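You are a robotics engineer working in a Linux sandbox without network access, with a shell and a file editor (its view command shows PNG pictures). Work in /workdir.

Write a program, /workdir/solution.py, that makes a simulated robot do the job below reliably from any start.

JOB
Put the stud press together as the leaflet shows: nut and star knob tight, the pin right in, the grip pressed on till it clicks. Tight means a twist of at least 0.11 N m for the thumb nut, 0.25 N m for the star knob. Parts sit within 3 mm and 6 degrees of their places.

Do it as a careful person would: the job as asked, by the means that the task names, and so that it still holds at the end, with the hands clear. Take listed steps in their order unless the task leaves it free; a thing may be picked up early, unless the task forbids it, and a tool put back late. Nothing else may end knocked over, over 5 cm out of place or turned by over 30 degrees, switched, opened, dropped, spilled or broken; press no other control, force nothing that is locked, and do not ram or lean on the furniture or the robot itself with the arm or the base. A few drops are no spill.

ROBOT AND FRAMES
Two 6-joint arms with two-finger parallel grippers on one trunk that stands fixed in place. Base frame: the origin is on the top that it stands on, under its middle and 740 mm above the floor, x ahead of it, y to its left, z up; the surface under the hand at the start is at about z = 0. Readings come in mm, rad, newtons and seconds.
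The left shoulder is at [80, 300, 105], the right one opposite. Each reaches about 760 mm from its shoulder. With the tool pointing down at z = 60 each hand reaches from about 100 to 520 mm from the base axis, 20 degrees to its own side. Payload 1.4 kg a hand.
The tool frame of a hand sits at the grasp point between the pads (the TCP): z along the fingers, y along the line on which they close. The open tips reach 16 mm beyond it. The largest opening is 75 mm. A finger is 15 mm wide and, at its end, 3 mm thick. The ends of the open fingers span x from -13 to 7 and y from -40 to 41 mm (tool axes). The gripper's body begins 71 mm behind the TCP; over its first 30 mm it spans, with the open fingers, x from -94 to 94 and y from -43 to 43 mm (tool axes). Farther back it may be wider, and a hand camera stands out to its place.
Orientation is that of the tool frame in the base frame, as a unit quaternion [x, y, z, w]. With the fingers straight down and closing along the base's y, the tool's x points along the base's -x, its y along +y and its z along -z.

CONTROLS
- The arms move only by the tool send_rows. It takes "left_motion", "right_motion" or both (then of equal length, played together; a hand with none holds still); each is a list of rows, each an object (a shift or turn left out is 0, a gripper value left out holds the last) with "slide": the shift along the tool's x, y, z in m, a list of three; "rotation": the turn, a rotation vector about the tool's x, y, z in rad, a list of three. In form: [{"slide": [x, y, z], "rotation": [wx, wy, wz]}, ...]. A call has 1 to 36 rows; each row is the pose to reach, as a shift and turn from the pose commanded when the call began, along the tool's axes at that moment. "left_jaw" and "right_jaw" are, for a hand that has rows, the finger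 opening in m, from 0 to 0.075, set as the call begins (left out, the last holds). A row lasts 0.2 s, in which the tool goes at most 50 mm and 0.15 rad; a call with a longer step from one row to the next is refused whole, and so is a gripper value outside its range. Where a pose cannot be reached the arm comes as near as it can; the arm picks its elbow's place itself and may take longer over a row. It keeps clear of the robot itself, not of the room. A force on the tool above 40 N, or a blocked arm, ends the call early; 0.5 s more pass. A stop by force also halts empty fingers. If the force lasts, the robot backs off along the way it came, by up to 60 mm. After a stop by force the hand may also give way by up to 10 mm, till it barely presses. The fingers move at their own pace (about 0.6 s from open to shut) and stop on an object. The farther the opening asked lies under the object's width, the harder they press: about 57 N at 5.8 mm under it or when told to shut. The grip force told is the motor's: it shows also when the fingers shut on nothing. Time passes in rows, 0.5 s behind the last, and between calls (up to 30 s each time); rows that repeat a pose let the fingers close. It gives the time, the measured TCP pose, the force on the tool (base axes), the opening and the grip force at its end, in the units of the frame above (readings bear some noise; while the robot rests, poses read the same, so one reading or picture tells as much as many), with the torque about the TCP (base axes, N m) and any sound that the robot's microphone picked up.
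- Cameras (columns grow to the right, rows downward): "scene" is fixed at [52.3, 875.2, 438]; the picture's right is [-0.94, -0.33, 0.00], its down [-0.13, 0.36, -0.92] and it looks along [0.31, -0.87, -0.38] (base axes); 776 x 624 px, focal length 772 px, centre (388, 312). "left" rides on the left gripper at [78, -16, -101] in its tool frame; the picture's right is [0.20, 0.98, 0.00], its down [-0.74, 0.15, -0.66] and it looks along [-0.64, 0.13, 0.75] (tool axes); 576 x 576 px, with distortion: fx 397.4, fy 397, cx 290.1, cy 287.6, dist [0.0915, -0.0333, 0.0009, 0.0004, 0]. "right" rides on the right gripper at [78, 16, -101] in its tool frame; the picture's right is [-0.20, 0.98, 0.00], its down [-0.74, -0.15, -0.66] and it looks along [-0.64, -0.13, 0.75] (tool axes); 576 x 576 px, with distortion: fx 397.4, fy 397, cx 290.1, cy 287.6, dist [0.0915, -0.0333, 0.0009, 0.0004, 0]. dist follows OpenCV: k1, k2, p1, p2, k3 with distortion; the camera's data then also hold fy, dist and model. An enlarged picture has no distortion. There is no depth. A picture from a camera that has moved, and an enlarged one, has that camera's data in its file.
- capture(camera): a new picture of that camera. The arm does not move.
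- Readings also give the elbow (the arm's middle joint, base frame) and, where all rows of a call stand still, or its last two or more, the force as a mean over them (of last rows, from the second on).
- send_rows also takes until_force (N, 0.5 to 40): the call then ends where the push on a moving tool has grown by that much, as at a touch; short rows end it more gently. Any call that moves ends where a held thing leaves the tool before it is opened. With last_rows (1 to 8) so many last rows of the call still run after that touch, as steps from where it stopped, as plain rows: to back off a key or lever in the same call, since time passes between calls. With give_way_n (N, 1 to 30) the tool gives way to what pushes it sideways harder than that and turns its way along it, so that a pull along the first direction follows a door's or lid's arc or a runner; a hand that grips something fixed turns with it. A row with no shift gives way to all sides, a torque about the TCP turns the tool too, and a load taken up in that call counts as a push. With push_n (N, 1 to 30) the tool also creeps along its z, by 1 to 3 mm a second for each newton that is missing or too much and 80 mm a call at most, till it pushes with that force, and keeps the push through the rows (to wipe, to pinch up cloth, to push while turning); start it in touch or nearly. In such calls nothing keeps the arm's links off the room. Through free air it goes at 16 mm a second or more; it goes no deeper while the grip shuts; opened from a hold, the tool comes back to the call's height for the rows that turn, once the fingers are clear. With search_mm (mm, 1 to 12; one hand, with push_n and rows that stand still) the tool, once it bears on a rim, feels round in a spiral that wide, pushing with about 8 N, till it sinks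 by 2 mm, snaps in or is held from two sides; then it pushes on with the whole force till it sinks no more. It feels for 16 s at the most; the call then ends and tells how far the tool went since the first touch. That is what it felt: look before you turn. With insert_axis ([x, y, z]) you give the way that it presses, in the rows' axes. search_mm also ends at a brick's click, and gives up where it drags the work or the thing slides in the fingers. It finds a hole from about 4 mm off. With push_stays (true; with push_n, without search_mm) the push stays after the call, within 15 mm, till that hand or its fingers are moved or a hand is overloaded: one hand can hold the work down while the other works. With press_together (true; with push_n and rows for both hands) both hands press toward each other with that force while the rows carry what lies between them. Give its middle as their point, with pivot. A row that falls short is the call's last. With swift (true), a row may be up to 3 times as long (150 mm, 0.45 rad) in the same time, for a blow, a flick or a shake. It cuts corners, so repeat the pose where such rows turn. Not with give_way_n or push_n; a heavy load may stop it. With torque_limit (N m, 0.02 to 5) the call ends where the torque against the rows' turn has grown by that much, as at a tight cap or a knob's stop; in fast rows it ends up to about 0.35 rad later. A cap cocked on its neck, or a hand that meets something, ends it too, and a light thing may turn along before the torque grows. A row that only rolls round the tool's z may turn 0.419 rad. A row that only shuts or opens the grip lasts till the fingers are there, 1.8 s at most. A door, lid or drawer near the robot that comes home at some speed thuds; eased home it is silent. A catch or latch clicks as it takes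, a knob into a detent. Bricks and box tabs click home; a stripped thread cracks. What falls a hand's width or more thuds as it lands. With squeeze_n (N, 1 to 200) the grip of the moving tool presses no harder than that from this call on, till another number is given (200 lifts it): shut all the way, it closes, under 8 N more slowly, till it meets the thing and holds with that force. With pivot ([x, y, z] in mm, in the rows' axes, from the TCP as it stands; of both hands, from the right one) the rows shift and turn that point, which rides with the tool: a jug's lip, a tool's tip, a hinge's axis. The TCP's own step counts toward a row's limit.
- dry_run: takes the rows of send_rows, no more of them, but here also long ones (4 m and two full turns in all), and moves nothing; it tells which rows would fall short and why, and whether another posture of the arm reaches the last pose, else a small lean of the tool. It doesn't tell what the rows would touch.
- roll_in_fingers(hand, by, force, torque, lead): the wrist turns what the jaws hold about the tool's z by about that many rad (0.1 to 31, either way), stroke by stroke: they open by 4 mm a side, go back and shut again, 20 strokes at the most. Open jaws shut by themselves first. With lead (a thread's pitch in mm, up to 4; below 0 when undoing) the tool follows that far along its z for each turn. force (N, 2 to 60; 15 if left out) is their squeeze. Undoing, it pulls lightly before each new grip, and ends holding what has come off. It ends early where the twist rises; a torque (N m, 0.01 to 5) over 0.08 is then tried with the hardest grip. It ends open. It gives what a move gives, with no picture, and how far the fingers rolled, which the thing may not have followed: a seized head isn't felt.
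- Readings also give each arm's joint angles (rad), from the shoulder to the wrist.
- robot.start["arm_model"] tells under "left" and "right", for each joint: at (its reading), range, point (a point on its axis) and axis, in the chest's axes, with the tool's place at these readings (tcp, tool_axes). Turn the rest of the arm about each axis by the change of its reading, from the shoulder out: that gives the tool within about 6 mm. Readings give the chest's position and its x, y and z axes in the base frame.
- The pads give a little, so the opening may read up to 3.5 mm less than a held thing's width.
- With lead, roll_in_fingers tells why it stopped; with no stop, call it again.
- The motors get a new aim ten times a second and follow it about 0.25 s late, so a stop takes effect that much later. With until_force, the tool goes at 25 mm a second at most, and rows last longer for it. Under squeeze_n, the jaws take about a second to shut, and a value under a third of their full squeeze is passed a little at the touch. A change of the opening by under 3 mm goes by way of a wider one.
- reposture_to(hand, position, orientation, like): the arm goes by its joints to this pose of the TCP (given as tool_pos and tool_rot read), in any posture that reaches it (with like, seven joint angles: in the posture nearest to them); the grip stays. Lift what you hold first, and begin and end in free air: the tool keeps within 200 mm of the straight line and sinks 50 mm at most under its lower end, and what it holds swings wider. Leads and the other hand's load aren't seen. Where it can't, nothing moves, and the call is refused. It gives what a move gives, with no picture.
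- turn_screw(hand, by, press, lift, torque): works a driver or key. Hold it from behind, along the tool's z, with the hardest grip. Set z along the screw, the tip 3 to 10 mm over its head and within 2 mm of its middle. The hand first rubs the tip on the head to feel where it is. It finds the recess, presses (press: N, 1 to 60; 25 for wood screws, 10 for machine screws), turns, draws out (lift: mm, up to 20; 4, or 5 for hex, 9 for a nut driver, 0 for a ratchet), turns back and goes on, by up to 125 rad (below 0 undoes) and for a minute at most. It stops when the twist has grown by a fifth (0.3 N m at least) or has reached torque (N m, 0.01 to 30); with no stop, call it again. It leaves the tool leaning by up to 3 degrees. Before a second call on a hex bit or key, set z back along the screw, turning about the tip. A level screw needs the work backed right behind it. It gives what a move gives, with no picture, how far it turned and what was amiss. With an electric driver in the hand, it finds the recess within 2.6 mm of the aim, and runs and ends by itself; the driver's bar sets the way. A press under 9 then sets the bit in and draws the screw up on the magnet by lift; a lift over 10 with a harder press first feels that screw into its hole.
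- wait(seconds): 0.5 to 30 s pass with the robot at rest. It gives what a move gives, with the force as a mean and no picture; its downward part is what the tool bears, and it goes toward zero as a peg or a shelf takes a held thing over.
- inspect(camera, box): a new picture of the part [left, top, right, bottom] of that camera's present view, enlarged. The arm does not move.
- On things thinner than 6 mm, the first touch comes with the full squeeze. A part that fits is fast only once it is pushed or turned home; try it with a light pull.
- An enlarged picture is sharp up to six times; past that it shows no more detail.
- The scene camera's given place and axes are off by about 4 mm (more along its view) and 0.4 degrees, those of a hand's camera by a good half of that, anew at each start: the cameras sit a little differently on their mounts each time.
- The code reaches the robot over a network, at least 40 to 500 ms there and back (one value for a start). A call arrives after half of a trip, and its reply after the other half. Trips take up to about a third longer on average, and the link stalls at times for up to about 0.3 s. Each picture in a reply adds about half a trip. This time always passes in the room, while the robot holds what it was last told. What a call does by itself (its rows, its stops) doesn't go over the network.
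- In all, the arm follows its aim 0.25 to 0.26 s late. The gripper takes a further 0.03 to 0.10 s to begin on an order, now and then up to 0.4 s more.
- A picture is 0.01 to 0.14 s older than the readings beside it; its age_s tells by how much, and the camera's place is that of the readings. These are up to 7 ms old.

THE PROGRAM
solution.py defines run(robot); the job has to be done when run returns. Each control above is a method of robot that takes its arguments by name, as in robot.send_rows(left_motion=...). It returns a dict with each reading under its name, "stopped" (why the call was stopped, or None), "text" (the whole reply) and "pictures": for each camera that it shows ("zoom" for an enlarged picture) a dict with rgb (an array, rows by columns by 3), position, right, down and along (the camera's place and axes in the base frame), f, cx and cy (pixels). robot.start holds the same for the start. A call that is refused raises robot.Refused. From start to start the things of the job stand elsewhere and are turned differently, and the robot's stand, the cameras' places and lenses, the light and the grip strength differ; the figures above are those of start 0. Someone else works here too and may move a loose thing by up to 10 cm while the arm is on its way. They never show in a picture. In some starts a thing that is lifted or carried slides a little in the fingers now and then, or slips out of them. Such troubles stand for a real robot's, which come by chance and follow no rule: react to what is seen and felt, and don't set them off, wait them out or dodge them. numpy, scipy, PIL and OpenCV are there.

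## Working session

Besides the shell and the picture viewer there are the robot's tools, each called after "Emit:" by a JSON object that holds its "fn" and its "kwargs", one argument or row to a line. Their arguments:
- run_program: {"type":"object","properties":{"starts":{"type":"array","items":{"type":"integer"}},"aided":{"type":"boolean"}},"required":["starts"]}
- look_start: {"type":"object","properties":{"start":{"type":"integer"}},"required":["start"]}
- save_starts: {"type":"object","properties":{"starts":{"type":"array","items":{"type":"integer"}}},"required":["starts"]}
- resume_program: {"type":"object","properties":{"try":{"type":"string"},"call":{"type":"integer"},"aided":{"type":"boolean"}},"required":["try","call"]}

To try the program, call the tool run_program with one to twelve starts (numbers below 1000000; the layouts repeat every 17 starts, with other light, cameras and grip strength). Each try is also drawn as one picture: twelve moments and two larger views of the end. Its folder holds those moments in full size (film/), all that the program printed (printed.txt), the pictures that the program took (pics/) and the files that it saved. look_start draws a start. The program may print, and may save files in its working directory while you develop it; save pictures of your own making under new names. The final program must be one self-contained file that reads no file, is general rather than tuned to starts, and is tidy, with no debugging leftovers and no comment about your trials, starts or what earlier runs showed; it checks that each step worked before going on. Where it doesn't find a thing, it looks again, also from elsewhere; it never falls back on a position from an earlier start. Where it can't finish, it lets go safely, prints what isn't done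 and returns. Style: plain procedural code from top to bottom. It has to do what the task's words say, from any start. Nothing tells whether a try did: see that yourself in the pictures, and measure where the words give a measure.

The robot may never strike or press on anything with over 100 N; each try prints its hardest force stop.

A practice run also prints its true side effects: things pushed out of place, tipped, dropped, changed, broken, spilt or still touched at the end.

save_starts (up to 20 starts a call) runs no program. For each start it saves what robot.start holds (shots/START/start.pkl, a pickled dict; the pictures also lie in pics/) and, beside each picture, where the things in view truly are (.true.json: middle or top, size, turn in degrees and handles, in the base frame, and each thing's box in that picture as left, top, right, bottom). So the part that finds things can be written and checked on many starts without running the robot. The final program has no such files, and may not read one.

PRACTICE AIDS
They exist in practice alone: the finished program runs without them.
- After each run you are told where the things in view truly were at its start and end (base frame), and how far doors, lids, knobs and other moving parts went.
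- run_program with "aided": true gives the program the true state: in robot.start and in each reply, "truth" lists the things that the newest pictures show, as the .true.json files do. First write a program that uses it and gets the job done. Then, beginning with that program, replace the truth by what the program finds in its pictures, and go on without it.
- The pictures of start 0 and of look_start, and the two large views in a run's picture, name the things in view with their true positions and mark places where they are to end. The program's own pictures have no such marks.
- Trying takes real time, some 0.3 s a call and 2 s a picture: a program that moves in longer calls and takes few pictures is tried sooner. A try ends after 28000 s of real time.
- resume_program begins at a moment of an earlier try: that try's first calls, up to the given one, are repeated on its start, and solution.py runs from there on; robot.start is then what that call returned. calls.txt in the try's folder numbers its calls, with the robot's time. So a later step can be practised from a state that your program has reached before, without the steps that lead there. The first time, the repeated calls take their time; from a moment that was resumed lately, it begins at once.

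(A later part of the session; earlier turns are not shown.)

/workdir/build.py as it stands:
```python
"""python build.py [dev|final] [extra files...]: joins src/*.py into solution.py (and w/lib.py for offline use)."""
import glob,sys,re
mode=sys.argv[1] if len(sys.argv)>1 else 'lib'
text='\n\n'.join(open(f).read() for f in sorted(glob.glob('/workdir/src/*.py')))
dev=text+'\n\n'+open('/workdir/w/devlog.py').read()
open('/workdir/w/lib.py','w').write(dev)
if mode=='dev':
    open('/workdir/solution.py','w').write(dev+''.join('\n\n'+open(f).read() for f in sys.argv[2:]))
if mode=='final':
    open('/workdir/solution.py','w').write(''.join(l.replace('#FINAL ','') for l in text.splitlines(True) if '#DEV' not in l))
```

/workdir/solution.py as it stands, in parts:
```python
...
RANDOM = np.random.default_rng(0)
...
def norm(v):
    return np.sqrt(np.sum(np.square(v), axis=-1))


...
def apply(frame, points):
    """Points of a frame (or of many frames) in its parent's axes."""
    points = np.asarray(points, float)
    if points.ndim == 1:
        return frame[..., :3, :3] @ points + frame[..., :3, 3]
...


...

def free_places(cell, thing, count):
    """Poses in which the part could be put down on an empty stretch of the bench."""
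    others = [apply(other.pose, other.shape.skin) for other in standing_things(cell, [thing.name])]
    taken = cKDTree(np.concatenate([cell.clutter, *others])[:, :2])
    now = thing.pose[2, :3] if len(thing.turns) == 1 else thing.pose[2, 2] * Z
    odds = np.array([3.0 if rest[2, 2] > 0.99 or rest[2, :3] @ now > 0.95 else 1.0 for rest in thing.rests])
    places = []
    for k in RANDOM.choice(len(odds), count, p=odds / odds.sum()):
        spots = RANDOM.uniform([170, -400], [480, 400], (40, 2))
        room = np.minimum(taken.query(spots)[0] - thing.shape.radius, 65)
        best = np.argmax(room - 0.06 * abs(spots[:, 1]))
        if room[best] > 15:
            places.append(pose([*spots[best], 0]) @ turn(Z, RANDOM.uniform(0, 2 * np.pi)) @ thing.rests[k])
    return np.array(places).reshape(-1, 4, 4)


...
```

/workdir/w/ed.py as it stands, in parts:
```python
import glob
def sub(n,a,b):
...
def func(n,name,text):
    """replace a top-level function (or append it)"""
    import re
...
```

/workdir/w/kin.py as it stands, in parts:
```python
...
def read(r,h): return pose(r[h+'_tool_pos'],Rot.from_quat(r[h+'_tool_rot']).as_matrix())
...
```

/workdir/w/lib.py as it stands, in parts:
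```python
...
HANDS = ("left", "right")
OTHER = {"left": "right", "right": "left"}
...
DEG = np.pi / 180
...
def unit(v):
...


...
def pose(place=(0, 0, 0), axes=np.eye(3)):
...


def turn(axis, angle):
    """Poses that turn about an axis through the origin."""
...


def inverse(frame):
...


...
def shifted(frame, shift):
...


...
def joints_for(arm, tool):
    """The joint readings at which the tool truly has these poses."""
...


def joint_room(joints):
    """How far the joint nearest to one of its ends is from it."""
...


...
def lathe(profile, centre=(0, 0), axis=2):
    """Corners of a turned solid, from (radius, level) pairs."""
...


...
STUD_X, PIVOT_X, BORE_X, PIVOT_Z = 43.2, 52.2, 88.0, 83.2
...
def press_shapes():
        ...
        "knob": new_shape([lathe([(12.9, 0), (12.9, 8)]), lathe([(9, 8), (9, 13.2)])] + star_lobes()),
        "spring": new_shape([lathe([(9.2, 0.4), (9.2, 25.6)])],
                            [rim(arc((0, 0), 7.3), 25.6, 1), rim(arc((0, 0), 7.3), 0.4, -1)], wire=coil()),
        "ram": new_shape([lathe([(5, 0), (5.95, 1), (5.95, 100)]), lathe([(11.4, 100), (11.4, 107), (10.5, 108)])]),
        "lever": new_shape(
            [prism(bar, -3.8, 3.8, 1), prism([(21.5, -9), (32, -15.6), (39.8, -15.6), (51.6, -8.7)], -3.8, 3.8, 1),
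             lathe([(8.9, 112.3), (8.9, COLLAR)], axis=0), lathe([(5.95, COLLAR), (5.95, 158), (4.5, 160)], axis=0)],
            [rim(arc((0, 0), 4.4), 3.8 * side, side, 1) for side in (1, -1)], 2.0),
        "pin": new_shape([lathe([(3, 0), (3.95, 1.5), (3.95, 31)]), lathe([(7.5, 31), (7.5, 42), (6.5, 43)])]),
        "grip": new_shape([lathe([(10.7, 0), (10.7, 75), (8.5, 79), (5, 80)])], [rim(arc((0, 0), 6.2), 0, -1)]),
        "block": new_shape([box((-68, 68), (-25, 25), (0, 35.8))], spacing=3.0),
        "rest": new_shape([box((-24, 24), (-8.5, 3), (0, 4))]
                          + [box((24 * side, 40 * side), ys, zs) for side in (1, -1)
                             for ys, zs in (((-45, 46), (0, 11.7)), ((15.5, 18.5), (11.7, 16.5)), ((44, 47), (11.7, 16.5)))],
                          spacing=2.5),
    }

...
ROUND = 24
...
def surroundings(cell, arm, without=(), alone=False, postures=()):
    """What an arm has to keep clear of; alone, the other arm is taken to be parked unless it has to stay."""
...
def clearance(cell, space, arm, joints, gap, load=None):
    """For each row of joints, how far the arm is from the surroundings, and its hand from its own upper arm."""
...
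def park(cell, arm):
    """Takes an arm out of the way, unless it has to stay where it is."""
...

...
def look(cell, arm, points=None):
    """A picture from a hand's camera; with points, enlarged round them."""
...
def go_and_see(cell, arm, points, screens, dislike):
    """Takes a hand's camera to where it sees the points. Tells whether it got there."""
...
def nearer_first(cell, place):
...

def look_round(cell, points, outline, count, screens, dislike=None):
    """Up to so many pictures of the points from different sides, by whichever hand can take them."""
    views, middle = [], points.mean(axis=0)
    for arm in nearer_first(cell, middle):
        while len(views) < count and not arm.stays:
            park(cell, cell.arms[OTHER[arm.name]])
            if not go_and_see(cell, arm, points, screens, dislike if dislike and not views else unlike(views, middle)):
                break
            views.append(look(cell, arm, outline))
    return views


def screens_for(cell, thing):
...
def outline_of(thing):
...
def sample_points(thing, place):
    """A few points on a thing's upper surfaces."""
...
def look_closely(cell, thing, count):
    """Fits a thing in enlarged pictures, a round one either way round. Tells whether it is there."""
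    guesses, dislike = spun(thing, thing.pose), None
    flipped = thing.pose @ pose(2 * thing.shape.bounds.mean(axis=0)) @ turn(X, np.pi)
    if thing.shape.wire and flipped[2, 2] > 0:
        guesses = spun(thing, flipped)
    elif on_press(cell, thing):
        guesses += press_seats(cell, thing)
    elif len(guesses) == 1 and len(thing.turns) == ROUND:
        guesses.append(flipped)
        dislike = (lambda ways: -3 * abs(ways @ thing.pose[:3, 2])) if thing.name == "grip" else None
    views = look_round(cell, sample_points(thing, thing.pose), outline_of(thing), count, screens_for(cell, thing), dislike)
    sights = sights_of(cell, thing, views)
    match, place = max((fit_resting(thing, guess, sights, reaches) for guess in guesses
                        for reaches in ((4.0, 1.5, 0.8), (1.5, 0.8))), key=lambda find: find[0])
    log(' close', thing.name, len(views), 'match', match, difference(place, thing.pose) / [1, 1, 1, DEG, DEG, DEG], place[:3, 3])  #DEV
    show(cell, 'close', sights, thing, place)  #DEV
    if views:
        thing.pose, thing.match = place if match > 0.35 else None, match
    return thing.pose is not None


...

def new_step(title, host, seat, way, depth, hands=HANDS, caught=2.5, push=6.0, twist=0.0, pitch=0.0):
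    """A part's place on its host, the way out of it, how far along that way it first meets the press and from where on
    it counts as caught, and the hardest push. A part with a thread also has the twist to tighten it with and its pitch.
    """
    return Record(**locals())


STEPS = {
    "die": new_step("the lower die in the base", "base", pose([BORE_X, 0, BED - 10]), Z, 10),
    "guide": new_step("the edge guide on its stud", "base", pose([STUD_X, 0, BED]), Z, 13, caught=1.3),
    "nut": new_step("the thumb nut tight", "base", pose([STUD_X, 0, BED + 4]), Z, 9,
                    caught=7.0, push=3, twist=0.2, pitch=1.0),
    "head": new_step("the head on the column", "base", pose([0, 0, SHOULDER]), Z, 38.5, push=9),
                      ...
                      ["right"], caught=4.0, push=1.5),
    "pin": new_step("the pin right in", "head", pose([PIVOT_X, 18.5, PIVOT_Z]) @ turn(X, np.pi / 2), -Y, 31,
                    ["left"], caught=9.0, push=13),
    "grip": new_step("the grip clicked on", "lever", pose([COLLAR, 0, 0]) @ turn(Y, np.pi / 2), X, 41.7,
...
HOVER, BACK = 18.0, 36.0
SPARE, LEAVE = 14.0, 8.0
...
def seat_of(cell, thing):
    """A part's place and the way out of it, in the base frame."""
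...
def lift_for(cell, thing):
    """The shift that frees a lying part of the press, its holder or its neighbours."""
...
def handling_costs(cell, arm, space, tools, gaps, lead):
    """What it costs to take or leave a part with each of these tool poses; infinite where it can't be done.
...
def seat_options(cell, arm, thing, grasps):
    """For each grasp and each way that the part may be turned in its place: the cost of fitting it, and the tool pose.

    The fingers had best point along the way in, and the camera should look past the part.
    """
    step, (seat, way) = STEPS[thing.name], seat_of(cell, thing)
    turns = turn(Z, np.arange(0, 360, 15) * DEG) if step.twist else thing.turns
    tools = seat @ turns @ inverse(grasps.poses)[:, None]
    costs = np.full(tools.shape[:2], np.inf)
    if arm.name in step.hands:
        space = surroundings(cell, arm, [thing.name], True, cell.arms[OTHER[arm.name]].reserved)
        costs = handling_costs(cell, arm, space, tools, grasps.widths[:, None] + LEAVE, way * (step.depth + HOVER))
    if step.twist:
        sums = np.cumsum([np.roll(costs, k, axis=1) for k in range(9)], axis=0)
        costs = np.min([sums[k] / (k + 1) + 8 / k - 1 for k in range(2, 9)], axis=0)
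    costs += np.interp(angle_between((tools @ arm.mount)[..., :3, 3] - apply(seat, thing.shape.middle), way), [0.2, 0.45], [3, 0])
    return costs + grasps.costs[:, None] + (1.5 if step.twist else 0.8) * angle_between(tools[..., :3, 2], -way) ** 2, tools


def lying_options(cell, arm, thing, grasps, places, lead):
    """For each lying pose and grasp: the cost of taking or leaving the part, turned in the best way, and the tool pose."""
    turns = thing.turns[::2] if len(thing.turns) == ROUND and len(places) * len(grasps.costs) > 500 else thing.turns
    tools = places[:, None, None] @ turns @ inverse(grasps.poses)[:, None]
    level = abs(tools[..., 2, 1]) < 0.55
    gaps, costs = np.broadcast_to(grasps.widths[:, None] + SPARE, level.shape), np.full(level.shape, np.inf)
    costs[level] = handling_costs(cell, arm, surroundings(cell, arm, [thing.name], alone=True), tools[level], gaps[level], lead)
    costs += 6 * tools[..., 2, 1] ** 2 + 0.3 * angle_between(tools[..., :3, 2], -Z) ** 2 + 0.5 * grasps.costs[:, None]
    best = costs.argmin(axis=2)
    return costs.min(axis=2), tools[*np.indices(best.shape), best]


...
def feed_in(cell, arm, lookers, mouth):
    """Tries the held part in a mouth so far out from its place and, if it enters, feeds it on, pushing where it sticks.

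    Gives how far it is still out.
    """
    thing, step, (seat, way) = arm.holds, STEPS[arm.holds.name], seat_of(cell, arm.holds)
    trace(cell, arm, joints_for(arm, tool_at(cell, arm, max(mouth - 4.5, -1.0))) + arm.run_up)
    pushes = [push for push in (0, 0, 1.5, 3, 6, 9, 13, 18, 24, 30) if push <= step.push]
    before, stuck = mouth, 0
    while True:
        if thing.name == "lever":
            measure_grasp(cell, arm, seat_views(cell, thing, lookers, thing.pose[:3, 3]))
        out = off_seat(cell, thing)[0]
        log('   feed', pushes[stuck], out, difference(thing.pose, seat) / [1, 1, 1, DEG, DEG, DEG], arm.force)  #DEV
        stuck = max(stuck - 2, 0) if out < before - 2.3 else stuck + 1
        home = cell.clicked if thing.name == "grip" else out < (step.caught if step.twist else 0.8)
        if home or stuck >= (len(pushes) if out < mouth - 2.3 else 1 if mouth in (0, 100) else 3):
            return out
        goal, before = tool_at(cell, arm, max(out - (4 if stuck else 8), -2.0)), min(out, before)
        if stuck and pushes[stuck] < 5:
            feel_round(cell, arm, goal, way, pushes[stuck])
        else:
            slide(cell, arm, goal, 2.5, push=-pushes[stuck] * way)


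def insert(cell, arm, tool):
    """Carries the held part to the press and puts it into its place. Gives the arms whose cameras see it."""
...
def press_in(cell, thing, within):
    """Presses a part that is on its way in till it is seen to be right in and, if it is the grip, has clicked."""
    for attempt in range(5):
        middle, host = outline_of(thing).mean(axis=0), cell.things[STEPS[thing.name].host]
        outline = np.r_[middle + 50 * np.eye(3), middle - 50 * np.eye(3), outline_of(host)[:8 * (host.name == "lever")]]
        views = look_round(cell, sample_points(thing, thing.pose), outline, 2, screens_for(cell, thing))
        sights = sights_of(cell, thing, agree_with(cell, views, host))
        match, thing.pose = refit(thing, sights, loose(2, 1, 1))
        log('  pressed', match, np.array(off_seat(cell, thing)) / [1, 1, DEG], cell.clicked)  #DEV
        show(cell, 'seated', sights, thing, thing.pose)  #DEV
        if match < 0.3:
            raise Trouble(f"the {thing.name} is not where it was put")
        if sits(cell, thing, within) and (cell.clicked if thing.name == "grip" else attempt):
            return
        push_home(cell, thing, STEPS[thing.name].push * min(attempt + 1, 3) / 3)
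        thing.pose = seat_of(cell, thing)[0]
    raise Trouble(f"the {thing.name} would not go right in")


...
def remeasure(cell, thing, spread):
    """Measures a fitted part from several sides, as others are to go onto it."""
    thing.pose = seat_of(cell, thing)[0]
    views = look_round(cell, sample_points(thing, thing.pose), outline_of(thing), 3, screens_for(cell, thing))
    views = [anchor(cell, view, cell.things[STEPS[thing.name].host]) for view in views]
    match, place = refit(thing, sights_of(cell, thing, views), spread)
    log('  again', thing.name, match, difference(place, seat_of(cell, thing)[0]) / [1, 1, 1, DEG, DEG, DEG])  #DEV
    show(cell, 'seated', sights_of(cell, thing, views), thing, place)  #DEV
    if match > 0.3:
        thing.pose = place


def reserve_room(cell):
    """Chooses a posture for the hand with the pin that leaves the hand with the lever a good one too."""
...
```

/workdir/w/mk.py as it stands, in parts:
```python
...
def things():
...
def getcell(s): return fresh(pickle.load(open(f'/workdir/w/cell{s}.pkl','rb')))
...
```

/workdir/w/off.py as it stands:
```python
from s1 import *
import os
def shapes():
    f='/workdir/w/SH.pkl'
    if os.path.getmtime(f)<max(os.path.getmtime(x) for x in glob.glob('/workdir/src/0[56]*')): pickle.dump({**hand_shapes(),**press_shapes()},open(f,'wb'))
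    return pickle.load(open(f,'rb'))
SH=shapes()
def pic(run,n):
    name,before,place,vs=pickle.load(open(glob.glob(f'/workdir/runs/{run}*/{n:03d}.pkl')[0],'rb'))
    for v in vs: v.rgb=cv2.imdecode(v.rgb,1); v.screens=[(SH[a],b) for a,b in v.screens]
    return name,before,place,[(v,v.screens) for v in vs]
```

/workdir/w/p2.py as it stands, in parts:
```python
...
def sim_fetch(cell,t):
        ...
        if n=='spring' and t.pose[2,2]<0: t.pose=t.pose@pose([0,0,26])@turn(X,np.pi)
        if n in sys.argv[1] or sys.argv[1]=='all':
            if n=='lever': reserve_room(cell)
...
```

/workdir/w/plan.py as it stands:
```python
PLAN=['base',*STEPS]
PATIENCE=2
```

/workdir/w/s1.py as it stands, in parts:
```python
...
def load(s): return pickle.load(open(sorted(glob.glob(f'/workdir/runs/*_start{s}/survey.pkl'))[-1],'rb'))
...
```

View /workdir/w/m.png

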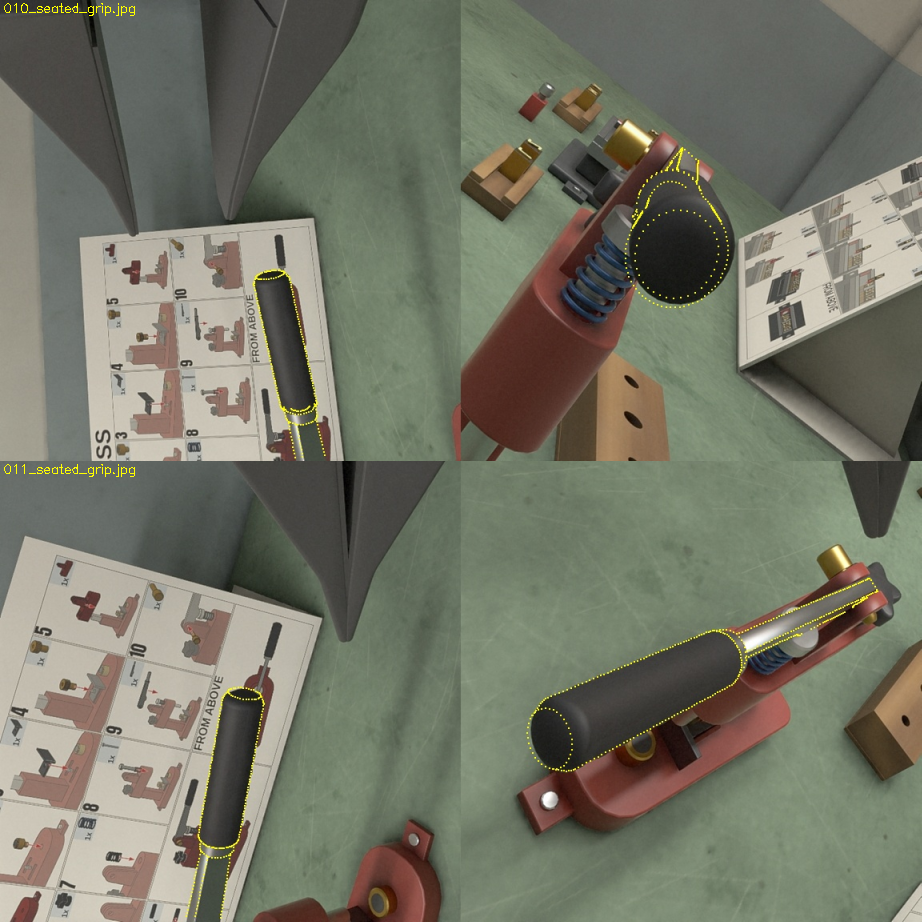

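```bash
cd /workdir/w && cat > /tmp/e.py <<'E'
import sys; sys.path.insert(0,'/workdir/w')
from ed import *
sub(6,"lathe([(3, 0), (3.95, 1.5), (3.95, 31)]), lathe([(7.5, 31), (7.5, 42), (6.5, 43)])","lathe([(2.1, 0), (3.95, 3.2), (3.95, 30)]), lathe([(7.5, 30), (7.5, 42), (6.5, 43)])")
sub(11,'''pose([PIVOT_X, 18.5, PIVOT_Z]) @ turn(X, np.pi / 2), -Y, 31,''','''pose([PIVOT_X, 17.5, PIVOT_Z]) @ turn(X, np.pi / 2), -Y, 30,''')
func(10,'unlike','''
def unlike(taken):
    """A rating of directions that favours looking slantwise from above, and across these directions."""
    return lambda ways: sum(1.5 * (ways @ way) ** 2 for way in taken) + abs(ways[:, 2] - 0.6)
''')
func(10,'look_round','''
def look_round(cell, thing, outline, count, first=None, across=()):
    """Up to so many pictures of a thing from different sides, by whichever hand can take them."""
    views, points = [], sample_points(thing, thing.pose)
    for arm in nearer_first(cell, points[0]):
        while len(views) < count and not arm.stays:
            taken = [unit(view.pose[:3, 3] - points.mean(axis=0)) for view in views]
            park(cell, cell.arms[OTHER[arm.name]])
            if not go_and_see(cell, arm, points, screens_for(cell, thing), first if first and not views else unlike([*taken, *across])):
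                break
            views.append(look(cell, arm, outline))
    return views
''')
sub(10,"look_round(cell, sample_points(thing, thing.pose), outline_of(thing), count, screens_for(cell, thing), dislike)","look_round(cell, thing, outline_of(thing), count, dislike)")
sub(13,"look_round(cell, sample_points(thing, thing.pose), outline, 2, screens_for(cell, thing))","look_round(cell, thing, outline, 2, across=[1.5 * seat_of(cell, thing)[1]])")
sub(13,"look_round(cell, sample_points(thing, thing.pose), outline_of(thing), 3, screens_for(cell, thing))","look_round(cell, thing, outline_of(thing), 3)")
E
python3 /tmp/e.py; cd ..; python3 build.py dev w/plan.py; cd w; cat > q5.py <<'E'
import os; os.environ['OPENBLAS_NUM_THREADS']='1'
from mk import *
import sys
sys.argv=[0,'x']
exec(open('p2.py').read().split('for s in map')[0])
for s in (6,13):
    cell=getcell(s); left,right=cell.arms.values()
    for n in list(STEPS)[:7]: cell.things[n].pose=seat_of(cell,cell.things[n])[0]
    pin,lever=cell.things['pin'],cell.things['lever']; print(s,pin.pose[:3,3],pin.pose[:3,2],lever.pose[:3,3])
    def top(tag):
        c,t=seat_options(cell,left,pin,pin.grasps); m=c.min(1); print(tag,np.isfinite(m).sum())
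        for k in np.argsort(m)[:7]:
            T=t[k,c[k].argmin()]; print('   ',round(m[k],1),T[:3,2],T[:3,0],pin.grasps.poses[k][:3,2],joints_for(left,T)/DEG)
    top('free')
    reserve_room(cell); args=sim_fetch(cell,lever); right.reserved=[joints_for(right,args[1])]
    top('with lever')
    c=lying_options(cell,left,pin,pin.grasps,pin.pose[None],lift_for(cell,pin))[0][0]
    print('pick',[(round(c[k],1),pin.grasps.poses[k][:3,2].round(1).tolist()) for k in np.argsort(c)[:30:2]])
E
python3 q5.py | sed 's/np.float64//g'
```

```text
6 [151.03 -21.05   0.11] [-0.  0.  1.] [ 210.04 -227.75   15.55]
free 12
    3.7 [ 0.5  -0.23 -0.84] [-0.87 -0.12 -0.48] [ 0.87 -0.   -0.5 ] [-69.25   9.56  66.37  79.39 -23.41 -69.51]
    4.1 [ 0.25 -0.93 -0.25] [0.97 0.24 0.07] [-0.97 -0.   -0.26] [-68.18 -21.34 135.01  -9.03   5.5   93.74]
    4.7 [-0.01 -0.87 -0.5 ] [ 1.   -0.01  0.  ] [-1. -0. -0.] [-59.1  -18.81 116.96  25.85  26.06 105.02]
    5.0 [ 0.5  -0.23 -0.84] [-0.87 -0.12 -0.48] [ 0.87 -0.   -0.5 ] [-68.85   9.72  66.2   79.25 -23.24 -69.12]
    5.1 [ 0.5  -0.23 -0.84] [-0.87 -0.12 -0.48] [ 0.87 -0.   -0.5 ] [-69.3    9.62  67.79  77.92 -23.43 -69.56]
    5.9 [ 0.26 -0.48 -0.84] [-0.97 -0.12 -0.22] [ 0.97 -0.   -0.26] [-58.45   2.23  78.51  66.27   1.43 -64.4 ]
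    6.6 [-0.   -0.5  -0.87] [ 1.   -0.01  0.  ] [-1. -0. -0.] [-64.86   0.08  80.9   71.6   12.02 110.79]
[11]   reserve [inf, 4.7, inf, 6.4, 6.6, 6.8, 7.7, 10.0, inf]
  lever r:pick_up 10.4 r:hand_over 9.0 l:hand_over 4.7 r:None -0.4 w8 z[ 0.   0.7 -0.7] x[-0.  -0.7 -0.7] at[ 60.   0. -11.] 0 0s
with lever 9
    3.8 [ 0.5  -0.23 -0.84] [-0.87 -0.12 -0.48] [ 0.87 -0.   -0.5 ] [-69.25   9.56  66.37  79.39 -23.41 -69.51]
    4.1 [ 0.25 -0.93 -0.25] [0.97 0.24 0.07] [-0.97 -0.   -0.26] [-68.18 -21.34 135.01  -9.03   5.5   93.74]
    4.7 [-0.01 -0.87 -0.5 ] [ 1.   -0.01  0.  ] [-1. -0. -0.] [-59.1  -18.81 116.96  25.85  26.06 105.02]
    6.6 [-0.   -0.5  -0.87] [ 1.   -0.01  0.  ] [-1. -0. -0.] [-64.86   0.08  80.9   71.6   12.02 110.79]
    6.8 [ 0.5  -0.23 -0.84] [-0.87 -0.12 -0.48] [ 0.87 -0.   -0.5 ] [-68.85   9.72  66.2   79.25 -23.24 -69.12]
    8.0 [ 0.25 -0.97  0.  ] [0.97 0.25 0.  ] [-0.97 -0.   -0.26] [-67.8  -10.69 144.61 -43.83   6.4   88.11]
    8.2 [ 0.25 -0.93 -0.25] [0.97 0.24 0.07] [-0.97 -0.   -0.26] [-68.76 -21.61 135.16  -8.94   4.92  93.59]
pick [((0.0), [0.0, -0.0, -1.0]), ((0.1), [-0.5, -0.0, -0.9]), ((0.1), [-0.3, -0.0, -1.0]), ((0.2), [-0.7, -0.0, -0.7]), ((0.3), [0.0, -0.0, -1.0]), ((0.4), [0.0, -0.0, -1.0]), ((0.4), [-0.5, -0.0, -0.9]), ((0.4), [-0.3, -0.0, -1.0]), ((0.5), [-0.5, -0.0, -0.9]), ((0.5), [-0.7, -0.0, -0.7]), ((0.7), [0.0, -0.0, -1.0]), ((0.7), [-0.5, -0.0, -0.9]), ((0.8), [-0.7, -0.0, -0.7]), ((1.6), [-0.9, -0.0, -0.5]), ((5.4), [0.3, -0.0, -1.0])]
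13 [330.63   2.    -0.05] [-0.  0.  1.] [ 149.14 -235.88   15.71]
free 15
    3.6 [ 0.27 -0.93 -0.25] [0.96 0.26 0.07] [-0.97 -0.   -0.26] [-70.13 -23.75 135.59 -10.03   5.4   92.58]
    3.7 [ 0.5  -0.22 -0.84] [-0.86 -0.14 -0.48] [ 0.87 -0.   -0.5 ] [-69.74   8.36  66.86  77.93 -21.13 -71.13]
    4.1 [ 0.27 -0.93 -0.25] [0.96 0.26 0.07] [-0.97 -0.   -0.26] [-69.52 -23.51 135.47 -10.13   5.99  92.74]
    4.6 [ 0.01 -0.87 -0.5 ] [1.   0.01 0.  ] [-1. -0. -0.] [-59.95 -20.87 117.71  23.9   27.35 103.53]
    5.0 [ 0.5  -0.22 -0.84] [-0.86 -0.14 -0.48] [ 0.87 -0.   -0.5 ] [-69.34   8.5   66.72  77.77 -20.96 -70.73]
    5.1 [ 0.5  -0.22 -0.84] [-0.86 -0.14 -0.48] [ 0.87 -0.   -0.5 ] [-69.79   8.41  68.31  76.45 -21.15 -71.18]
    5.9 [ 0.26 -0.48 -0.84] [-0.96 -0.14 -0.22] [ 0.97 -0.   -0.26] [-58.82   0.56  79.49  64.25   3.6  -65.75]
[27]   reserve [inf, 5.0, inf, 6.2, inf, 6.5, 6.8, inf, 7.1]
  lever r:pick_up 10.1 r:hand_over 8.6 l:hand_over 4.4 r:None -0.8 w8 z[-0.   0.7 -0.7] x[ 0.  -0.7 -0.7] at[ 60.   0. -11.] 0 0s
with lever 14
    3.6 [ 0.27 -0.93 -0.25] [0.96 0.26 0.07] [-0.97 -0.   -0.26] [-70.13 -23.75 135.59 -10.03   5.4   92.58]
    3.8 [ 0.5  -0.22 -0.84] [-0.86 -0.14 -0.48] [ 0.87 -0.   -0.5 ] [-69.74   8.36  66.86  77.93 -21.13 -71.13]
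    4.1 [ 0.27 -0.93 -0.25] [0.96 0.26 0.07] [-0.97 -0.   -0.26] [-69.52 -23.51 135.47 -10.13   5.99  92.74]
    4.6 [ 0.01 -0.87 -0.5 ] [1.   0.01 0.  ] [-1. -0. -0.] [-59.95 -20.87 117.71  23.9   27.35 103.53]
    6.5 [ 0.01 -0.5  -0.87] [1.   0.01 0.  ] [-1. -0. -0.] [-65.45  -1.48  81.71  69.33  14.19 109.18]
    6.8 [ 0.5  -0.22 -0.84] [-0.86 -0.14 -0.48] [ 0.87 -0.   -0.5 ] [-69.34   8.5   66.72  77.77 -20.96 -70.73]
    7.4 [ 0.51 -0.43 -0.75] [-0.86 -0.26 -0.43] [ 0.87 -0.   -0.5 ] [-67.24  -4.13  87.46  56.07 -15.36 -72.  ]
pick [((0.0), [0.0, -0.0, -1.0]), ((0.0), [-0.3, -0.0, -1.0]), ((0.1), [0.3, -0.0, -1.0]), ((0.2), [-0.5, -0.0, -0.9]), ((0.3), [-0.7, -0.0, -0.7]), ((0.3), [0.3, -0.0, -1.0]), ((0.4), [0.0, -0.0, -1.0]), ((0.4), [-0.3, -0.0, -1.0]), ((0.4), [0.3, -0.0, -1.0]), ((0.4), [-0.5, -0.0, -0.9]), ((0.5), [-0.7, -0.0, -0.7]), ((0.6), [-0.7, -0.0, -0.7]), ((0.7), [0.3, -0.0, -1.0]), ((0.7), [0.0, -0.0, -1.0]), ((0.7), [-0.5, -0.0, -0.9])]
```

```bash
cd /workdir/w && cat > q6.py <<'E'
import os; os.environ['OPENBLAS_NUM_THREADS']='1'
from mk import *
import sys
for s in (6,):
    cell=getcell(s); left,right=cell.arms.values()
    for n in list(STEPS)[:7]: cell.things[n].pose=seat_of(cell,cell.things[n])[0]
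    pin,lever=cell.things['pin'],cell.things['lever']; S=STEPS['pin'].seat.copy()
    for short in (0,3,6):
        STEPS['pin'].seat=shifted(S,-Y*short)
        c,t=seat_options(cell,left,pin,pin.grasps); m=c.min(1); print(short,np.isfinite(m).sum())
        ang=np.round(np.arctan2(pin.grasps.poses[:,0,2],-pin.grasps.poses[:,2,2])/DEG)
        print({int(a):round(float(m[ang==a].min()),1) for a in np.unique(ang) if abs(a)<130})
    seat,way=seat_of(cell,pin); tools=seat@pin.turns@inverse(pin.grasps.poses)[:,None]
    for name,st in (('at',tools),('back',tools@pose(-BACK*Z)),('lead',shifted(tools,way*48))):
        j=joints_for(left,st.reshape(-1,4,4)); room=joint_room(j).reshape(tools.shape[:2]); ok=room>.025
        cl=np.full(ok.shape,-99.); cl[ok]=clearance(cell,surroundings(cell,left,['pin'],True),left,j[ok.ravel()],23.)
        print(name,{int(a):(int(ok[ang==a].sum()),round(float(cl[ang==a].max()),1)) for a in np.unique(ang) if abs(a)<100})
E
python3 q6.py; python3 - <<'E'
import json,glob
for s in range(17):
    f=glob.glob(f'/workdir/shots/{s}/pics/*.true.json')
    d={}
    for x in f:
        for t in json.load(open(x))['things']: d[t['name']]=t
    print(s,{k.split()[-1]:[int(v) for v in d[k]['centre']] for k in ('pivot pin','press leaflet','thumb nut','star knob') if k in d})
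E
```

```text
0 12
{-120: inf, -105: inf, -90: 4.7, -75: 4.1, -60: inf, -45: inf, -30: inf, -15: inf, 0: inf, 15: inf, 30: inf, 45: 9.8, 60: 3.7, 75: 5.9, 90: inf, 105: inf, 120: inf}
3 16
{-120: inf, -105: inf, -90: 4.0, -75: 5.3, -60: inf, -45: inf, -30: inf, -15: inf, 0: inf, 15: inf, 30: inf, 45: 8.7, 60: 2.9, 75: 4.3, 90: 7.5, 105: inf, 120: inf}
6 22
{-120: inf, -105: inf, -90: 3.2, -75: 5.9, -60: inf, -45: inf, -30: inf, -15: inf, 0: inf, 15: inf, 30: inf, 45: inf, 60: 2.2, 75: 3.8, 90: 4.9, 105: inf, 120: inf}
at {-90: (48, 8.1), -75: (36, 8.3), -60: (42, 7.8), -45: (47, -9.8), -30: (52, -30.5), -15: (54, -41.3), 0: (0, -99.0), 15: (51, -20.0), 30: (45, 9.3), 45: (56, 9.0), 60: (51, 7.1), 75: (54, 3.6), 90: (53, 0.4)}
back {-90: (44, 22.0), -75: (36, 22.0), -60: (36, 16.5), -45: (41, -22.5), -30: (44, -57.9), -15: (26, -60.2), 0: (0, -99.0), 15: (34, -54.1), 30: (40, 3.3), 45: (49, 16.2), 60: (48, 22.0), 75: (54, 22.0), 90: (45, 22.0)}
lead {-90: (48, 22.0), -75: (36, 4.5), -60: (40, -12.3), -45: (42, -56.5), -30: (45, -60.3), -15: (18, -71.1), 0: (0, -99.0), 15: (14, -62.7), 30: (39, -21.1), 45: (53, 10.9), 60: (48, 22.0), 75: (54, 21.0), 90: (54, 22.0)}
0 {'pin': [469, 104, 22], 'leaflet': [630, 71, 133], 'nut': [336, 230, 12], 'knob': [219, 165, 13]}
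1 {'pin': [402, 242, 22], 'leaflet': [576, -41, 133], 'nut': [177, 306, 12], 'knob': [260, 131, 13]}
2 {'nut': [222, 75, 12], 'knob': [293, -129, 13]}
3 {'pin': [231, 48, 6], 'nut': [110, -110, 12], 'knob': [175, 9, 13]}
4 {'pin': [231, 51, 22], 'leaflet': [572, -39, 133]}
5 {'pin': [434, 68, 22], 'leaflet': [624, 17, 133], 'nut': [276, 190, 12], 'knob': [268, 118, 13]}
6 {'pin': [159, -17, 22], 'leaflet': [523, -71, 133], 'nut': [6, 122, 12], 'knob': [95, -55, 13]}
7 {'pin': [478, -39, 22], 'nut': [181, 152, 12], 'knob': [198, -49, 13]}
8 {'pin': [388, 194, 28], 'leaflet': [577, 116, 133], 'nut': [175, 258, 12], 'knob': [190, 133, 13]}
9 {'pin': [246, 98, 22], 'nut': [245, 163, 12], 'knob': [193, 13, 13]}
10 {'pin': [455, 203, 22], 'leaflet': [567, -132, 133], 'nut': [106, -16, 12], 'knob': [190, -41, 13]}
11 {'pin': [403, 71, 22], 'nut': [317, 78, 12], 'knob': [215, 33, 13]}
12 {'pin': [326, 39, 28], 'nut': [106, -73, 12], 'knob': [260, -111, 13]}
13 {'pin': [331, -2, 22], 'leaflet': [531, -66, 133], 'nut': [166, 189, 12], 'knob': [162, 42, 13]}
14 {'pin': [369, 46, 22], 'nut': [116, 95, 12], 'knob': [155, 38, 13]}
15 {'pin': [442, 9, 22], 'nut': [173, 58, 12], 'knob': [270, -112, 13]}
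16 {'pin': [436, 140, 22], 'leaflet': [591, -58, 133], 'nut': [250, 306, 12], 'knob': [217, 16, 13]}
```

```bash
cd /workdir/w && cat > /tmp/e.py <<'E'
import sys; sys.path.insert(0,'/workdir/w')
from ed import *
func(11,'new_step','''
def new_step(title, host, seat, way, depth, hands=HANDS, caught=2.5, short=0.0, push=6.0, twist=0.0, pitch=0.0):
    """A part's place on its host and the way out of it.

    Along that way it first meets the press at depth, counts as caught from there on, and is let go so far short.
    Then come the hardest push and, for a thread, the twist to tighten it with and its pitch.
    """
    return Record(**locals())
''')
sub(11,'["left"], caught=9.0, push=13)','["left"], caught=9.0, short=5.0, push=13)')
sub(11,"costs = handling_costs(cell, arm, space, tools, grasps.widths[:, None] + LEAVE, way * (step.depth + HOVER))",
"costs = handling_costs(cell, arm, space, shifted(tools, way * step.short), grasps.widths[:, None] + LEAVE,\n                               way * (step.depth + HOVER - step.short))")
sub(13,"out < (step.caught if step.twist else 0.8)","out < (step.caught if step.twist else step.short + 0.8)")
sub(13,"max(out - (4 if stuck else 8), -2.0))","max(out - (4 if stuck else 8), step.short - 2))")
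E
python3 /tmp/e.py; cd ..; python3 build.py dev w/plan.py; cd w; python3 -c "
from mk import *
things()"; (python3 p2.py lever,pin 6 6 3 > o1.txt &  python3 p2.py lever,pin 13 13 10 > o2.txt; wait); cat o1.txt o2.txt
```

```text
layout 6 [242.57 -14.58]
[4]   reserve [inf, 3.5, inf, 5.2, 5.4, 5.5, 6.5, 8.8, inf]
  lever r:pick_up 10.5 r:hand_over 9.1 l:hand_over 4.9 r:None -0.3 w8 z[ 0.   0.7 -0.7] x[-0.  -0.7 -0.7] at[ 60.   0. -11.] 0 1s
  pin l:pick_up 8.7 l:put_down 8.7 l:pick_up 5.7 l:None 2.7 w15 z[ 0.7 -0.6 -0.4] x[-0.7 -0.6 -0.4] at[ -0. -12.  35.] 24 21s
layout 6 [242.57 -14.58]
[41]   reserve [inf, 3.5, inf, 5.2, 5.4, 5.5, 6.5, 8.8, inf]
  lever r:pick_up 10.5 r:hand_over 9.1 l:hand_over 4.9 r:None -0.3 w8 z[ 0.   0.7 -0.7] x[-0.  -0.7 -0.7] at[ 60.   0. -11.] 0 0s
  pin l:pick_up 8.7 l:put_down 8.7 l:pick_up 5.7 l:None 2.7 w15 z[ 0.7 -0.6 -0.4] x[-0.7 -0.6 -0.4] at[  6. -10.  35.] 24 19s
layout 3 [298.14 -60.24]
[76]   reserve [inf, 4.2, 4.6, 4.9, inf, inf, 5.4, 5.7, inf]
  lever r:pick_up 11.0 r:hand_over 9.5 l:hand_over 5.3 r:None 0.0 w16 z[ 0.7  0.7 -0.1] x[ 0.7 -0.7  0.1] at[74. 12.  0.] 0 0s
  pin l:pick_up 4.5 l:None 1.0 w15 z[ 0.5 -0.4 -0.7] x[-0.9 -0.3 -0.4] at[ 2. -2. 39.] 0 0s
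layout 13 [249.31  -7.03]
[5]   reserve [inf, 3.8, inf, 5.0, inf, 5.3, 5.6, inf, 5.9]
  lever r:pick_up 10.1 r:hand_over 8.6 l:hand_over 4.4 r:None -0.8 w8 z[-0.   0.7 -0.7] x[ 0.  -0.7 -0.7] at[ 60.   0. -11.] 0 0s
  pin l:pick_up 8.6 l:put_down 8.6 l:pick_up 5.6 l:None 2.7 w15 z[ 0.7 -0.6 -0.4] x[-0.7 -0.6 -0.4] at[10. -6. 35.] 24 19s
layout 13 [249.31  -7.03]
[37]   reserve [inf, 3.8, inf, 5.0, inf, 5.3, 5.6, inf, 5.9]
  lever r:pick_up 10.1 r:hand_over 8.6 l:hand_over 4.4 r:None -0.8 w8 z[-0.   0.7 -0.7] x[ 0.  -0.7 -0.7] at[ 60.   0. -11.] 0 0s
  pin l:pick_up 8.6 l:put_down 8.6 l:pick_up 5.6 l:None 2.7 w15 z[ 0.7 -0.6 -0.4] x[-0.7 -0.6 -0.4] at[ 6. 10. 35.] 24 19s
layout 10 [294.11 -10.34]
[70]   reserve [inf, 3.0, 4.2, 4.4, inf, 4.6, 5.1, 4.8, 4.9]
  lever l:pick_up 8.1 l:hand_over 6.2 r:None 0.8 w15 z[ 0.9  0.5 -0.1] x[ 0.5 -0.8  0.2] at[101.   5.   0.] 0 0s
  pin l:pick_up 2.7 l:None 0.6 w15 z[ 0.5 -0.8 -0.4] x[0.9 0.4 0.2] at[ 1.  2. 39.] 0 1s
```

```bash
cd /workdir/w && cat > /tmp/e.py <<'E'
import sys; sys.path.insert(0,'/workdir/w')
from ed import *
sub(11,'''def free_places(cell, thing, count):
''','''def steady(shape, rest):
    """Whether a shape that is set down in this pose is safe from toppling."""
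    corners = apply(rest, shape.corners)
    return apply(rest, shape.middle)[2] < 4.5 * norm(corners[corners[:, 2] < 0.3, :2]).max()


def free_places(cell, thing, count):
''')
sub(11,'''    places = []
    for k in RANDOM''','''    odds, places = odds * [steady(thing.shape, rest) for rest in thing.rests], []
    for k in RANDOM''')
E
python3 /tmp/e.py; cd ..; python3 build.py dev w/plan.py; cd w; python3 -c "
from mk import *
for n,t in things()[1].items(): print(n,[(r[2,:3].round(1).tolist(),bool(steady(t.shape,r))) for r in t.rests])"
for d in ../runs/006* ../runs/009*; do echo $d $(stat -c %y $d/solution.py | cut -c12-19) $(ls -tr $d/pics | head -1 | xargs -I{} stat -c %y $d/pics/{} | cut -c12-19) $(stat -c %y $d/film.png | cut -c12-19) $(tail -1 $d/calls.txt | cut -c1-40); done
sed -i "s/^        if n in sys.argv\[1\] or/        if n in os.environ.get('FLIP',''): t.pose=t.pose@pose(2*t.shape.bounds.mean(0))@turn(X,np.pi) if t.pose[2,2]>0 else t.pose\n&/" p2.py
(python3 p2.py lever,pin 6 13 > o1.txt &  FLIP=nut python3 p2.py nut 7 0 6 > o2.txt; wait); cat o1.txt o2.txt
```

```text
base [([0.0, 0.0, 1.0], True)]
head [([0.0, 0.0, 1.0], True), ([1.0, 0.0, 0.0], True), ([0.0, 1.0, 0.0], True), ([0.0, -1.0, 0.0], True), ([-0.8, 0.0, -0.6], True)]
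block [([0.0, 0.0, 1.0], True)]
rest [([0.0, 0.0, 1.0], True)]
lever [([-0.1, 0.0, 1.0], True), ([-0.1, 0.3, 1.0], True), ([-0.1, -0.3, 1.0], True), ([0.0, -1.0, 0.0], True), ([0.0, 1.0, 0.0], True), ([-1.0, 0.0, 0.0], False), ([-0.0, -0.3, -1.0], True), ([-0.0, 0.3, -1.0], True), ([-0.0, 0.0, -1.0], True)]
grip [([0.0, 0.0, 1.0], True), ([1.0, 0.1, -0.0], True), ([0.0, 0.0, -1.0], False)]
ram [([0.0, 0.0, 1.0], False), ([0.1, 1.0, 0.1], True), ([0.0, 0.0, -1.0], True)]
knob [([0.0, 0.0, 1.0], True), ([0.7, -0.5, 0.5], True), ([-0.8, 0.6, 0.3], True), ([-0.8, -0.6, 0.0], True), ([0.0, 0.0, -1.0], True)]
guide [([0.0, 0.0, 1.0], True), ([0.3, -0.9, -0.0], True), ([0.3, 0.9, -0.0], True), ([-1.0, 0.0, 0.0], True), ([0.4, 0.0, -0.9], True)]
spring [([0.0, 0.0, 1.0], True), ([1.0, 0.1, -0.0], True), ([0.0, 0.0, -1.0], True)]
nut [([0.0, 0.0, 1.0], True), ([0.9, -0.2, 0.3], True), ([0.3, -1.0, 0.0], True), ([0.0, 0.0, -1.0], True)]
die [([0.0, 0.0, 1.0], True), ([0.6, 0.6, 0.5], True), ([-0.7, 0.7, 0.0], True), ([0.0, 0.0, -1.0], True)]
pin [([0.0, 0.0, 1.0], False), ([0.7, 0.7, 0.1], True), ([0.0, 0.0, -1.0], True)]
../runs/006_start0 02:25:42 00:00:00 00:00:00 77 181.0 s capture
../runs/006_start10 02:26:01 00:00:00 00:00:00 77 160.9 s capture
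../runs/006_start12 02:25:57 00:00:00 00:00:00 77 168.7 s capture
../runs/006_start2 02:25:42 00:00:00 00:00:00 77 174.8 s capture
../runs/006_start3 02:25:41 00:00:00 00:00:00 77 174.2 s capture
../runs/006_start4 02:25:58 00:00:00 00:00:00 77 156.7 s capture
../runs/006_start6 02:26:12 00:00:00 00:00:00 77 164.3 s capture
../runs/006_start7 02:25:56 00:00:00 00:00:00 77 160.0 s capture
../runs/006_start8 02:25:42 00:00:00 00:00:00 77 172.1 s capture
../runs/009_start0 03:21:20 00:00:00 00:00:00 341 798.4 s send_rows
../runs/009_start13 03:21:19 00:00:00 00:00:00 310 632.7 s inspect
../runs/009_start7 03:21:20 00:00:00 00:00:00 410 903.2 s send_rows
../runs/009_start8 03:21:21 00:00:00 00:00:00 44 99.1 s send_rows
layout 6 [242.57 -14.58]
[6]   reserve [inf, 3.5, inf, 5.2, 5.4, 5.5, 6.5, 8.8, inf]
  lever r:pick_up 10.5 r:hand_over 9.1 l:hand_over 4.9 r:None -0.3 w8 z[ 0.   0.7 -0.7] x[-0.  -0.7 -0.7] at[ 60.   0. -11.] 0 0s
  pin l:pick_up inf 90 35s
layout 13 [249.31  -7.03]
[53]   reserve [inf, 3.8, inf, 5.0, inf, 5.3, 5.6, inf, 5.9]
  lever r:pick_up 10.1 r:hand_over 8.6 l:hand_over 4.4 r:None -0.8 w8 z[-0.   0.7 -0.7] x[ 0.  -0.7 -0.7] at[ 60.   0. -11.] 0 1s
  pin l:pick_up inf 90 43s
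layout 7 [339.39 -11.36]
  nut l:pick_up 13.0 l:hand_over 7.7 r:None 1.6 w20 z[-0.4  0.6 -0.7] x[ 0.4 -0.6 -0.7] at[ 0. -2. 22.] [-60.   0.] 90 25s
layout 0 [336.02 135.16]
  nut r:pick_up 12.7 r:hand_over 6.1 l:None -0.1 w20 z[ 0. -0. -1.] x[-0.5  0.9 -0. ] at[ 0. -0. 22.] [-64.   4.] 90 28s
layout 6 [242.57 -14.58]
  nut l:pick_up 13.0 l:hand_over 7.4 r:None 1.6 w20 z[-0.3  0.6 -0.7] x[ 0.4 -0.6 -0.7] at[-2. -0. 22.] [-60.   0.] 90 32s
```

```bash
cd /workdir/w && cat > q6.py <<'E'
import os; os.environ['OPENBLAS_NUM_THREADS']='1'
from mk import *
import sys
for s in (6,):
    cell=getcell(s); left,right=cell.arms.values()
    for n in list(STEPS)[:7]: cell.things[n].pose=seat_of(cell,cell.things[n])[0]
    pin,lever=cell.things['pin'],cell.things['lever']
    m=seat_options(cell,left,pin,pin.grasps)[0].min(1)
    pl=free_places(cell,pin,24); ly=lying_options(cell,left,pin,pin.grasps,pl,30*Z)[0]; flat=abs(pl[:,2,2])<.5
    pk=lying_options(cell,left,pin,pin.grasps,pin.pose[None],30*Z)[0][0]
    ang=np.round(np.arctan2(pin.grasps.poses[:,0,2],-pin.grasps.poses[:,2,2])/DEG)
    print(pl[flat,:2,3].round().T)
    for k in np.argsort(ang,kind='stable'):
        if abs(ang[k])<100 and (np.isfinite(m[k]) or np.isfinite(ly[flat,k]).any() and np.isfinite(pk[k])):
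            print(ang[k],apply(inverse(pin.grasps.poses[k]),16*Z).round(),pin.grasps.widths[k],'seat %.1f pick %.1f flat %.1f n %d headdown %.1f'%(m[k],pk[k],ly[flat,k].min(),np.isfinite(ly[flat,k]).sum(),ly[~flat,k].min()))
E
python3 q6.py
```

```text
[[171. 175. 188. 237. 199. 236. 202. 200. 218. 215.]
 [203. 156. 130. 142. 216. 185. 148. 217. 183. 252.]]
-90.0 [ 0. -6. 38.] 15 seat 3.5 pick inf flat inf n 0 headdown inf
-90.0 [  0. -12.  34.] 15 seat 3.8 pick inf flat inf n 0 headdown inf
-90.0 [ 0. -6. 40.] 15 seat 3.6 pick inf flat inf n 0 headdown inf
-90.0 [  0. -12.  37.] 15 seat 3.7 pick inf flat inf n 0 headdown inf
-90.0 [  0. -18.  33.] 15 seat 6.8 pick inf flat inf n 0 headdown inf
-75.0 [ 0. -5. 36.] 15 seat 3.3 pick inf flat inf n 0 headdown inf
-75.0 [  0. -10.  32.] 15 seat 2.9 pick inf flat inf n 0 headdown inf
-75.0 [ 0. -5. 39.] 15 seat 8.2 pick inf flat inf n 0 headdown inf
-75.0 [  0. -10.  34.] 15 seat 3.2 pick inf flat inf n 0 headdown inf
-75.0 [  0. -16.  29.] 15 seat 7.6 pick inf flat inf n 0 headdown inf
45.0 [-0. 18. 30.] 15 seat 4.8 pick inf flat inf n 0 headdown inf
45.0 [-0. 18. 32.] 15 seat 9.0 pick inf flat inf n 0 headdown inf
60.0 [-0.  5. 35.] 15 seat 2.4 pick inf flat inf n 0 headdown inf
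60.0 [-0. 11. 34.] 15 seat 3.0 pick inf flat inf n 0 headdown inf
60.0 [-0. 19. 35.] 15 seat 5.5 pick inf flat inf n 0 headdown inf
60.0 [-0.  5. 37.] 15 seat 2.6 pick inf flat inf n 0 headdown inf
60.0 [-0. 11. 37.] 15 seat 3.2 pick inf flat inf n 0 headdown inf
60.0 [-0. 19. 37.] 15 seat 4.0 pick inf flat inf n 0 headdown inf
75.0 [-0.  5. 36.] 15 seat 3.2 pick inf flat inf n 0 headdown inf
75.0 [-0. 12. 37.] 15 seat 6.2 pick inf flat inf n 0 headdown inf
75.0 [-0.  5. 39.] 15 seat 3.7 pick inf flat inf n 0 headdown inf
75.0 [-0. 12. 40.] 15 seat 3.5 pick inf flat inf n 0 headdown inf
75.0 [-0. 19. 42.] 15 seat 4.7 pick inf flat inf n 0 headdown inf
90.0 [-0.  6. 38.] 15 seat 7.7 pick inf flat inf n 0 headdown inf
90.0 [-0.  6. 40.] 15 seat 5.5 pick inf flat inf n 0 headdown inf
```

```bash
cd /workdir/w && cat > /tmp/e.py <<'E'
import sys; sys.path.insert(0,'/workdir/w')
from ed import *
sub(11,'''    turns = thing.turns[::2] if len(thing.turns) == ROUND and len(places) * len(grasps.costs) > 500 else thing.turns
''','''    turns, closing = thing.turns, grasps.poses[0, 1]
    if len(turns) == ROUND:
        places = places @ turn(Z, np.arctan2(places[:, 2, 1], places[:, 2, 0]) - np.arctan2(closing[1], closing[0]))
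        turns = turns[::2] if len(places) * len(grasps.costs) > 500 else turns
''')
E
python3 /tmp/e.py; cd ..; python3 build.py dev w/plan.py; cd w; python3 q6.py | grep -v "flat inf" | head -30; (python3 p2.py lever,pin 6 13 > o1.txt &  FLIP=nut python3 p2.py nut 7 0 6 > o2.txt; wait); cat o1.txt o2.txt
```

```text
[[171. 175. 188. 237. 199. 236. 202. 200. 218. 215.]
 [203. 156. 130. 142. 216. 185. 148. 217. 183. 252.]]
-90.0 [ 0. -6. 38.] 15 seat 3.5 pick inf flat 1.6 n 8 headdown inf
-90.0 [ 0. -6. 40.] 15 seat 3.6 pick inf flat 1.8 n 8 headdown inf
-75.0 [ 0. -5. 36.] 15 seat 3.3 pick inf flat 1.5 n 7 headdown inf
-75.0 [ 0. -5. 39.] 15 seat 8.2 pick inf flat 1.7 n 7 headdown inf
-60.0 [ 0. -5. 35.] 15 seat inf pick 0.8 flat 1.5 n 6 headdown inf
-60.0 [ 0. -5. 37.] 15 seat inf pick 1.0 flat 1.8 n 6 headdown inf
60.0 [-0.  5. 35.] 15 seat 2.4 pick inf flat 1.9 n 4 headdown inf
60.0 [-0.  5. 37.] 15 seat 2.6 pick inf flat 2.0 n 4 headdown inf
75.0 [-0.  5. 36.] 15 seat 3.2 pick inf flat 1.6 n 8 headdown inf
75.0 [-0.  5. 39.] 15 seat 3.7 pick inf flat 1.8 n 8 headdown inf
90.0 [-0.  6. 38.] 15 seat 7.7 pick inf flat 1.5 n 8 headdown inf
90.0 [-0.  6. 40.] 15 seat 5.5 pick inf flat 1.7 n 8 headdown inf
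layout 6 [242.57 -14.58]
[5]   reserve [inf, 3.5, inf, 5.2, 5.4, 5.5, 6.5, 8.8, inf]
  lever r:pick_up 10.5 r:hand_over 9.1 l:hand_over 4.9 r:None -0.3 w8 z[ 0.   0.7 -0.7] x[-0.  -0.7 -0.7] at[ 60.   0. -11.] 0 0s
  pin l:pick_up 9.8 l:put_down 8.7 l:pick_up 4.5 l:None 0.2 w15 z[ 0.5 -0.4 -0.8] x[-0.9 -0.2 -0.5] at[-0.  2. 39.] 24 10s
layout 13 [249.31  -7.03]
[26]   reserve [inf, 3.8, inf, 5.0, inf, 5.3, 5.6, inf, 5.9]
  lever r:pick_up 10.1 r:hand_over 8.6 l:hand_over 4.4 r:None -0.8 w8 z[-0.   0.7 -0.7] x[ 0.  -0.7 -0.7] at[ 60.   0. -11.] 0 0s
  pin l:pick_up 9.2 l:put_down 8.0 l:pick_up 3.9 l:None -0.4 w15 z[ 0.3 -0.9 -0.4] x[1.  0.2 0.1] at[-1.  2. 38.] 24 11s
layout 7 [339.39 -11.36]
  nut l:pick_up 13.0 l:hand_over 7.7 r:None 1.6 w20 z[-0.4  0.6 -0.7] x[ 0.4 -0.6 -0.7] at[ 0. -2. 22.] [-60.   0.] 90 25s
layout 0 [336.02 135.16]
  nut r:pick_up 12.7 r:hand_over 6.0 l:None -0.1 w20 z[ 0. -0. -1.] x[-0.5  0.9 -0. ] at[ 0. -0. 22.] [-64.   4.] 90 27s
layout 6 [242.57 -14.58]
  nut l:pick_up 13.0 l:hand_over 7.4 r:None 1.6 w20 z[-0.3  0.6 -0.7] x[ 0.4 -0.6 -0.7] at[-2. -0. 22.] [-60.   0.] 90 30s
```

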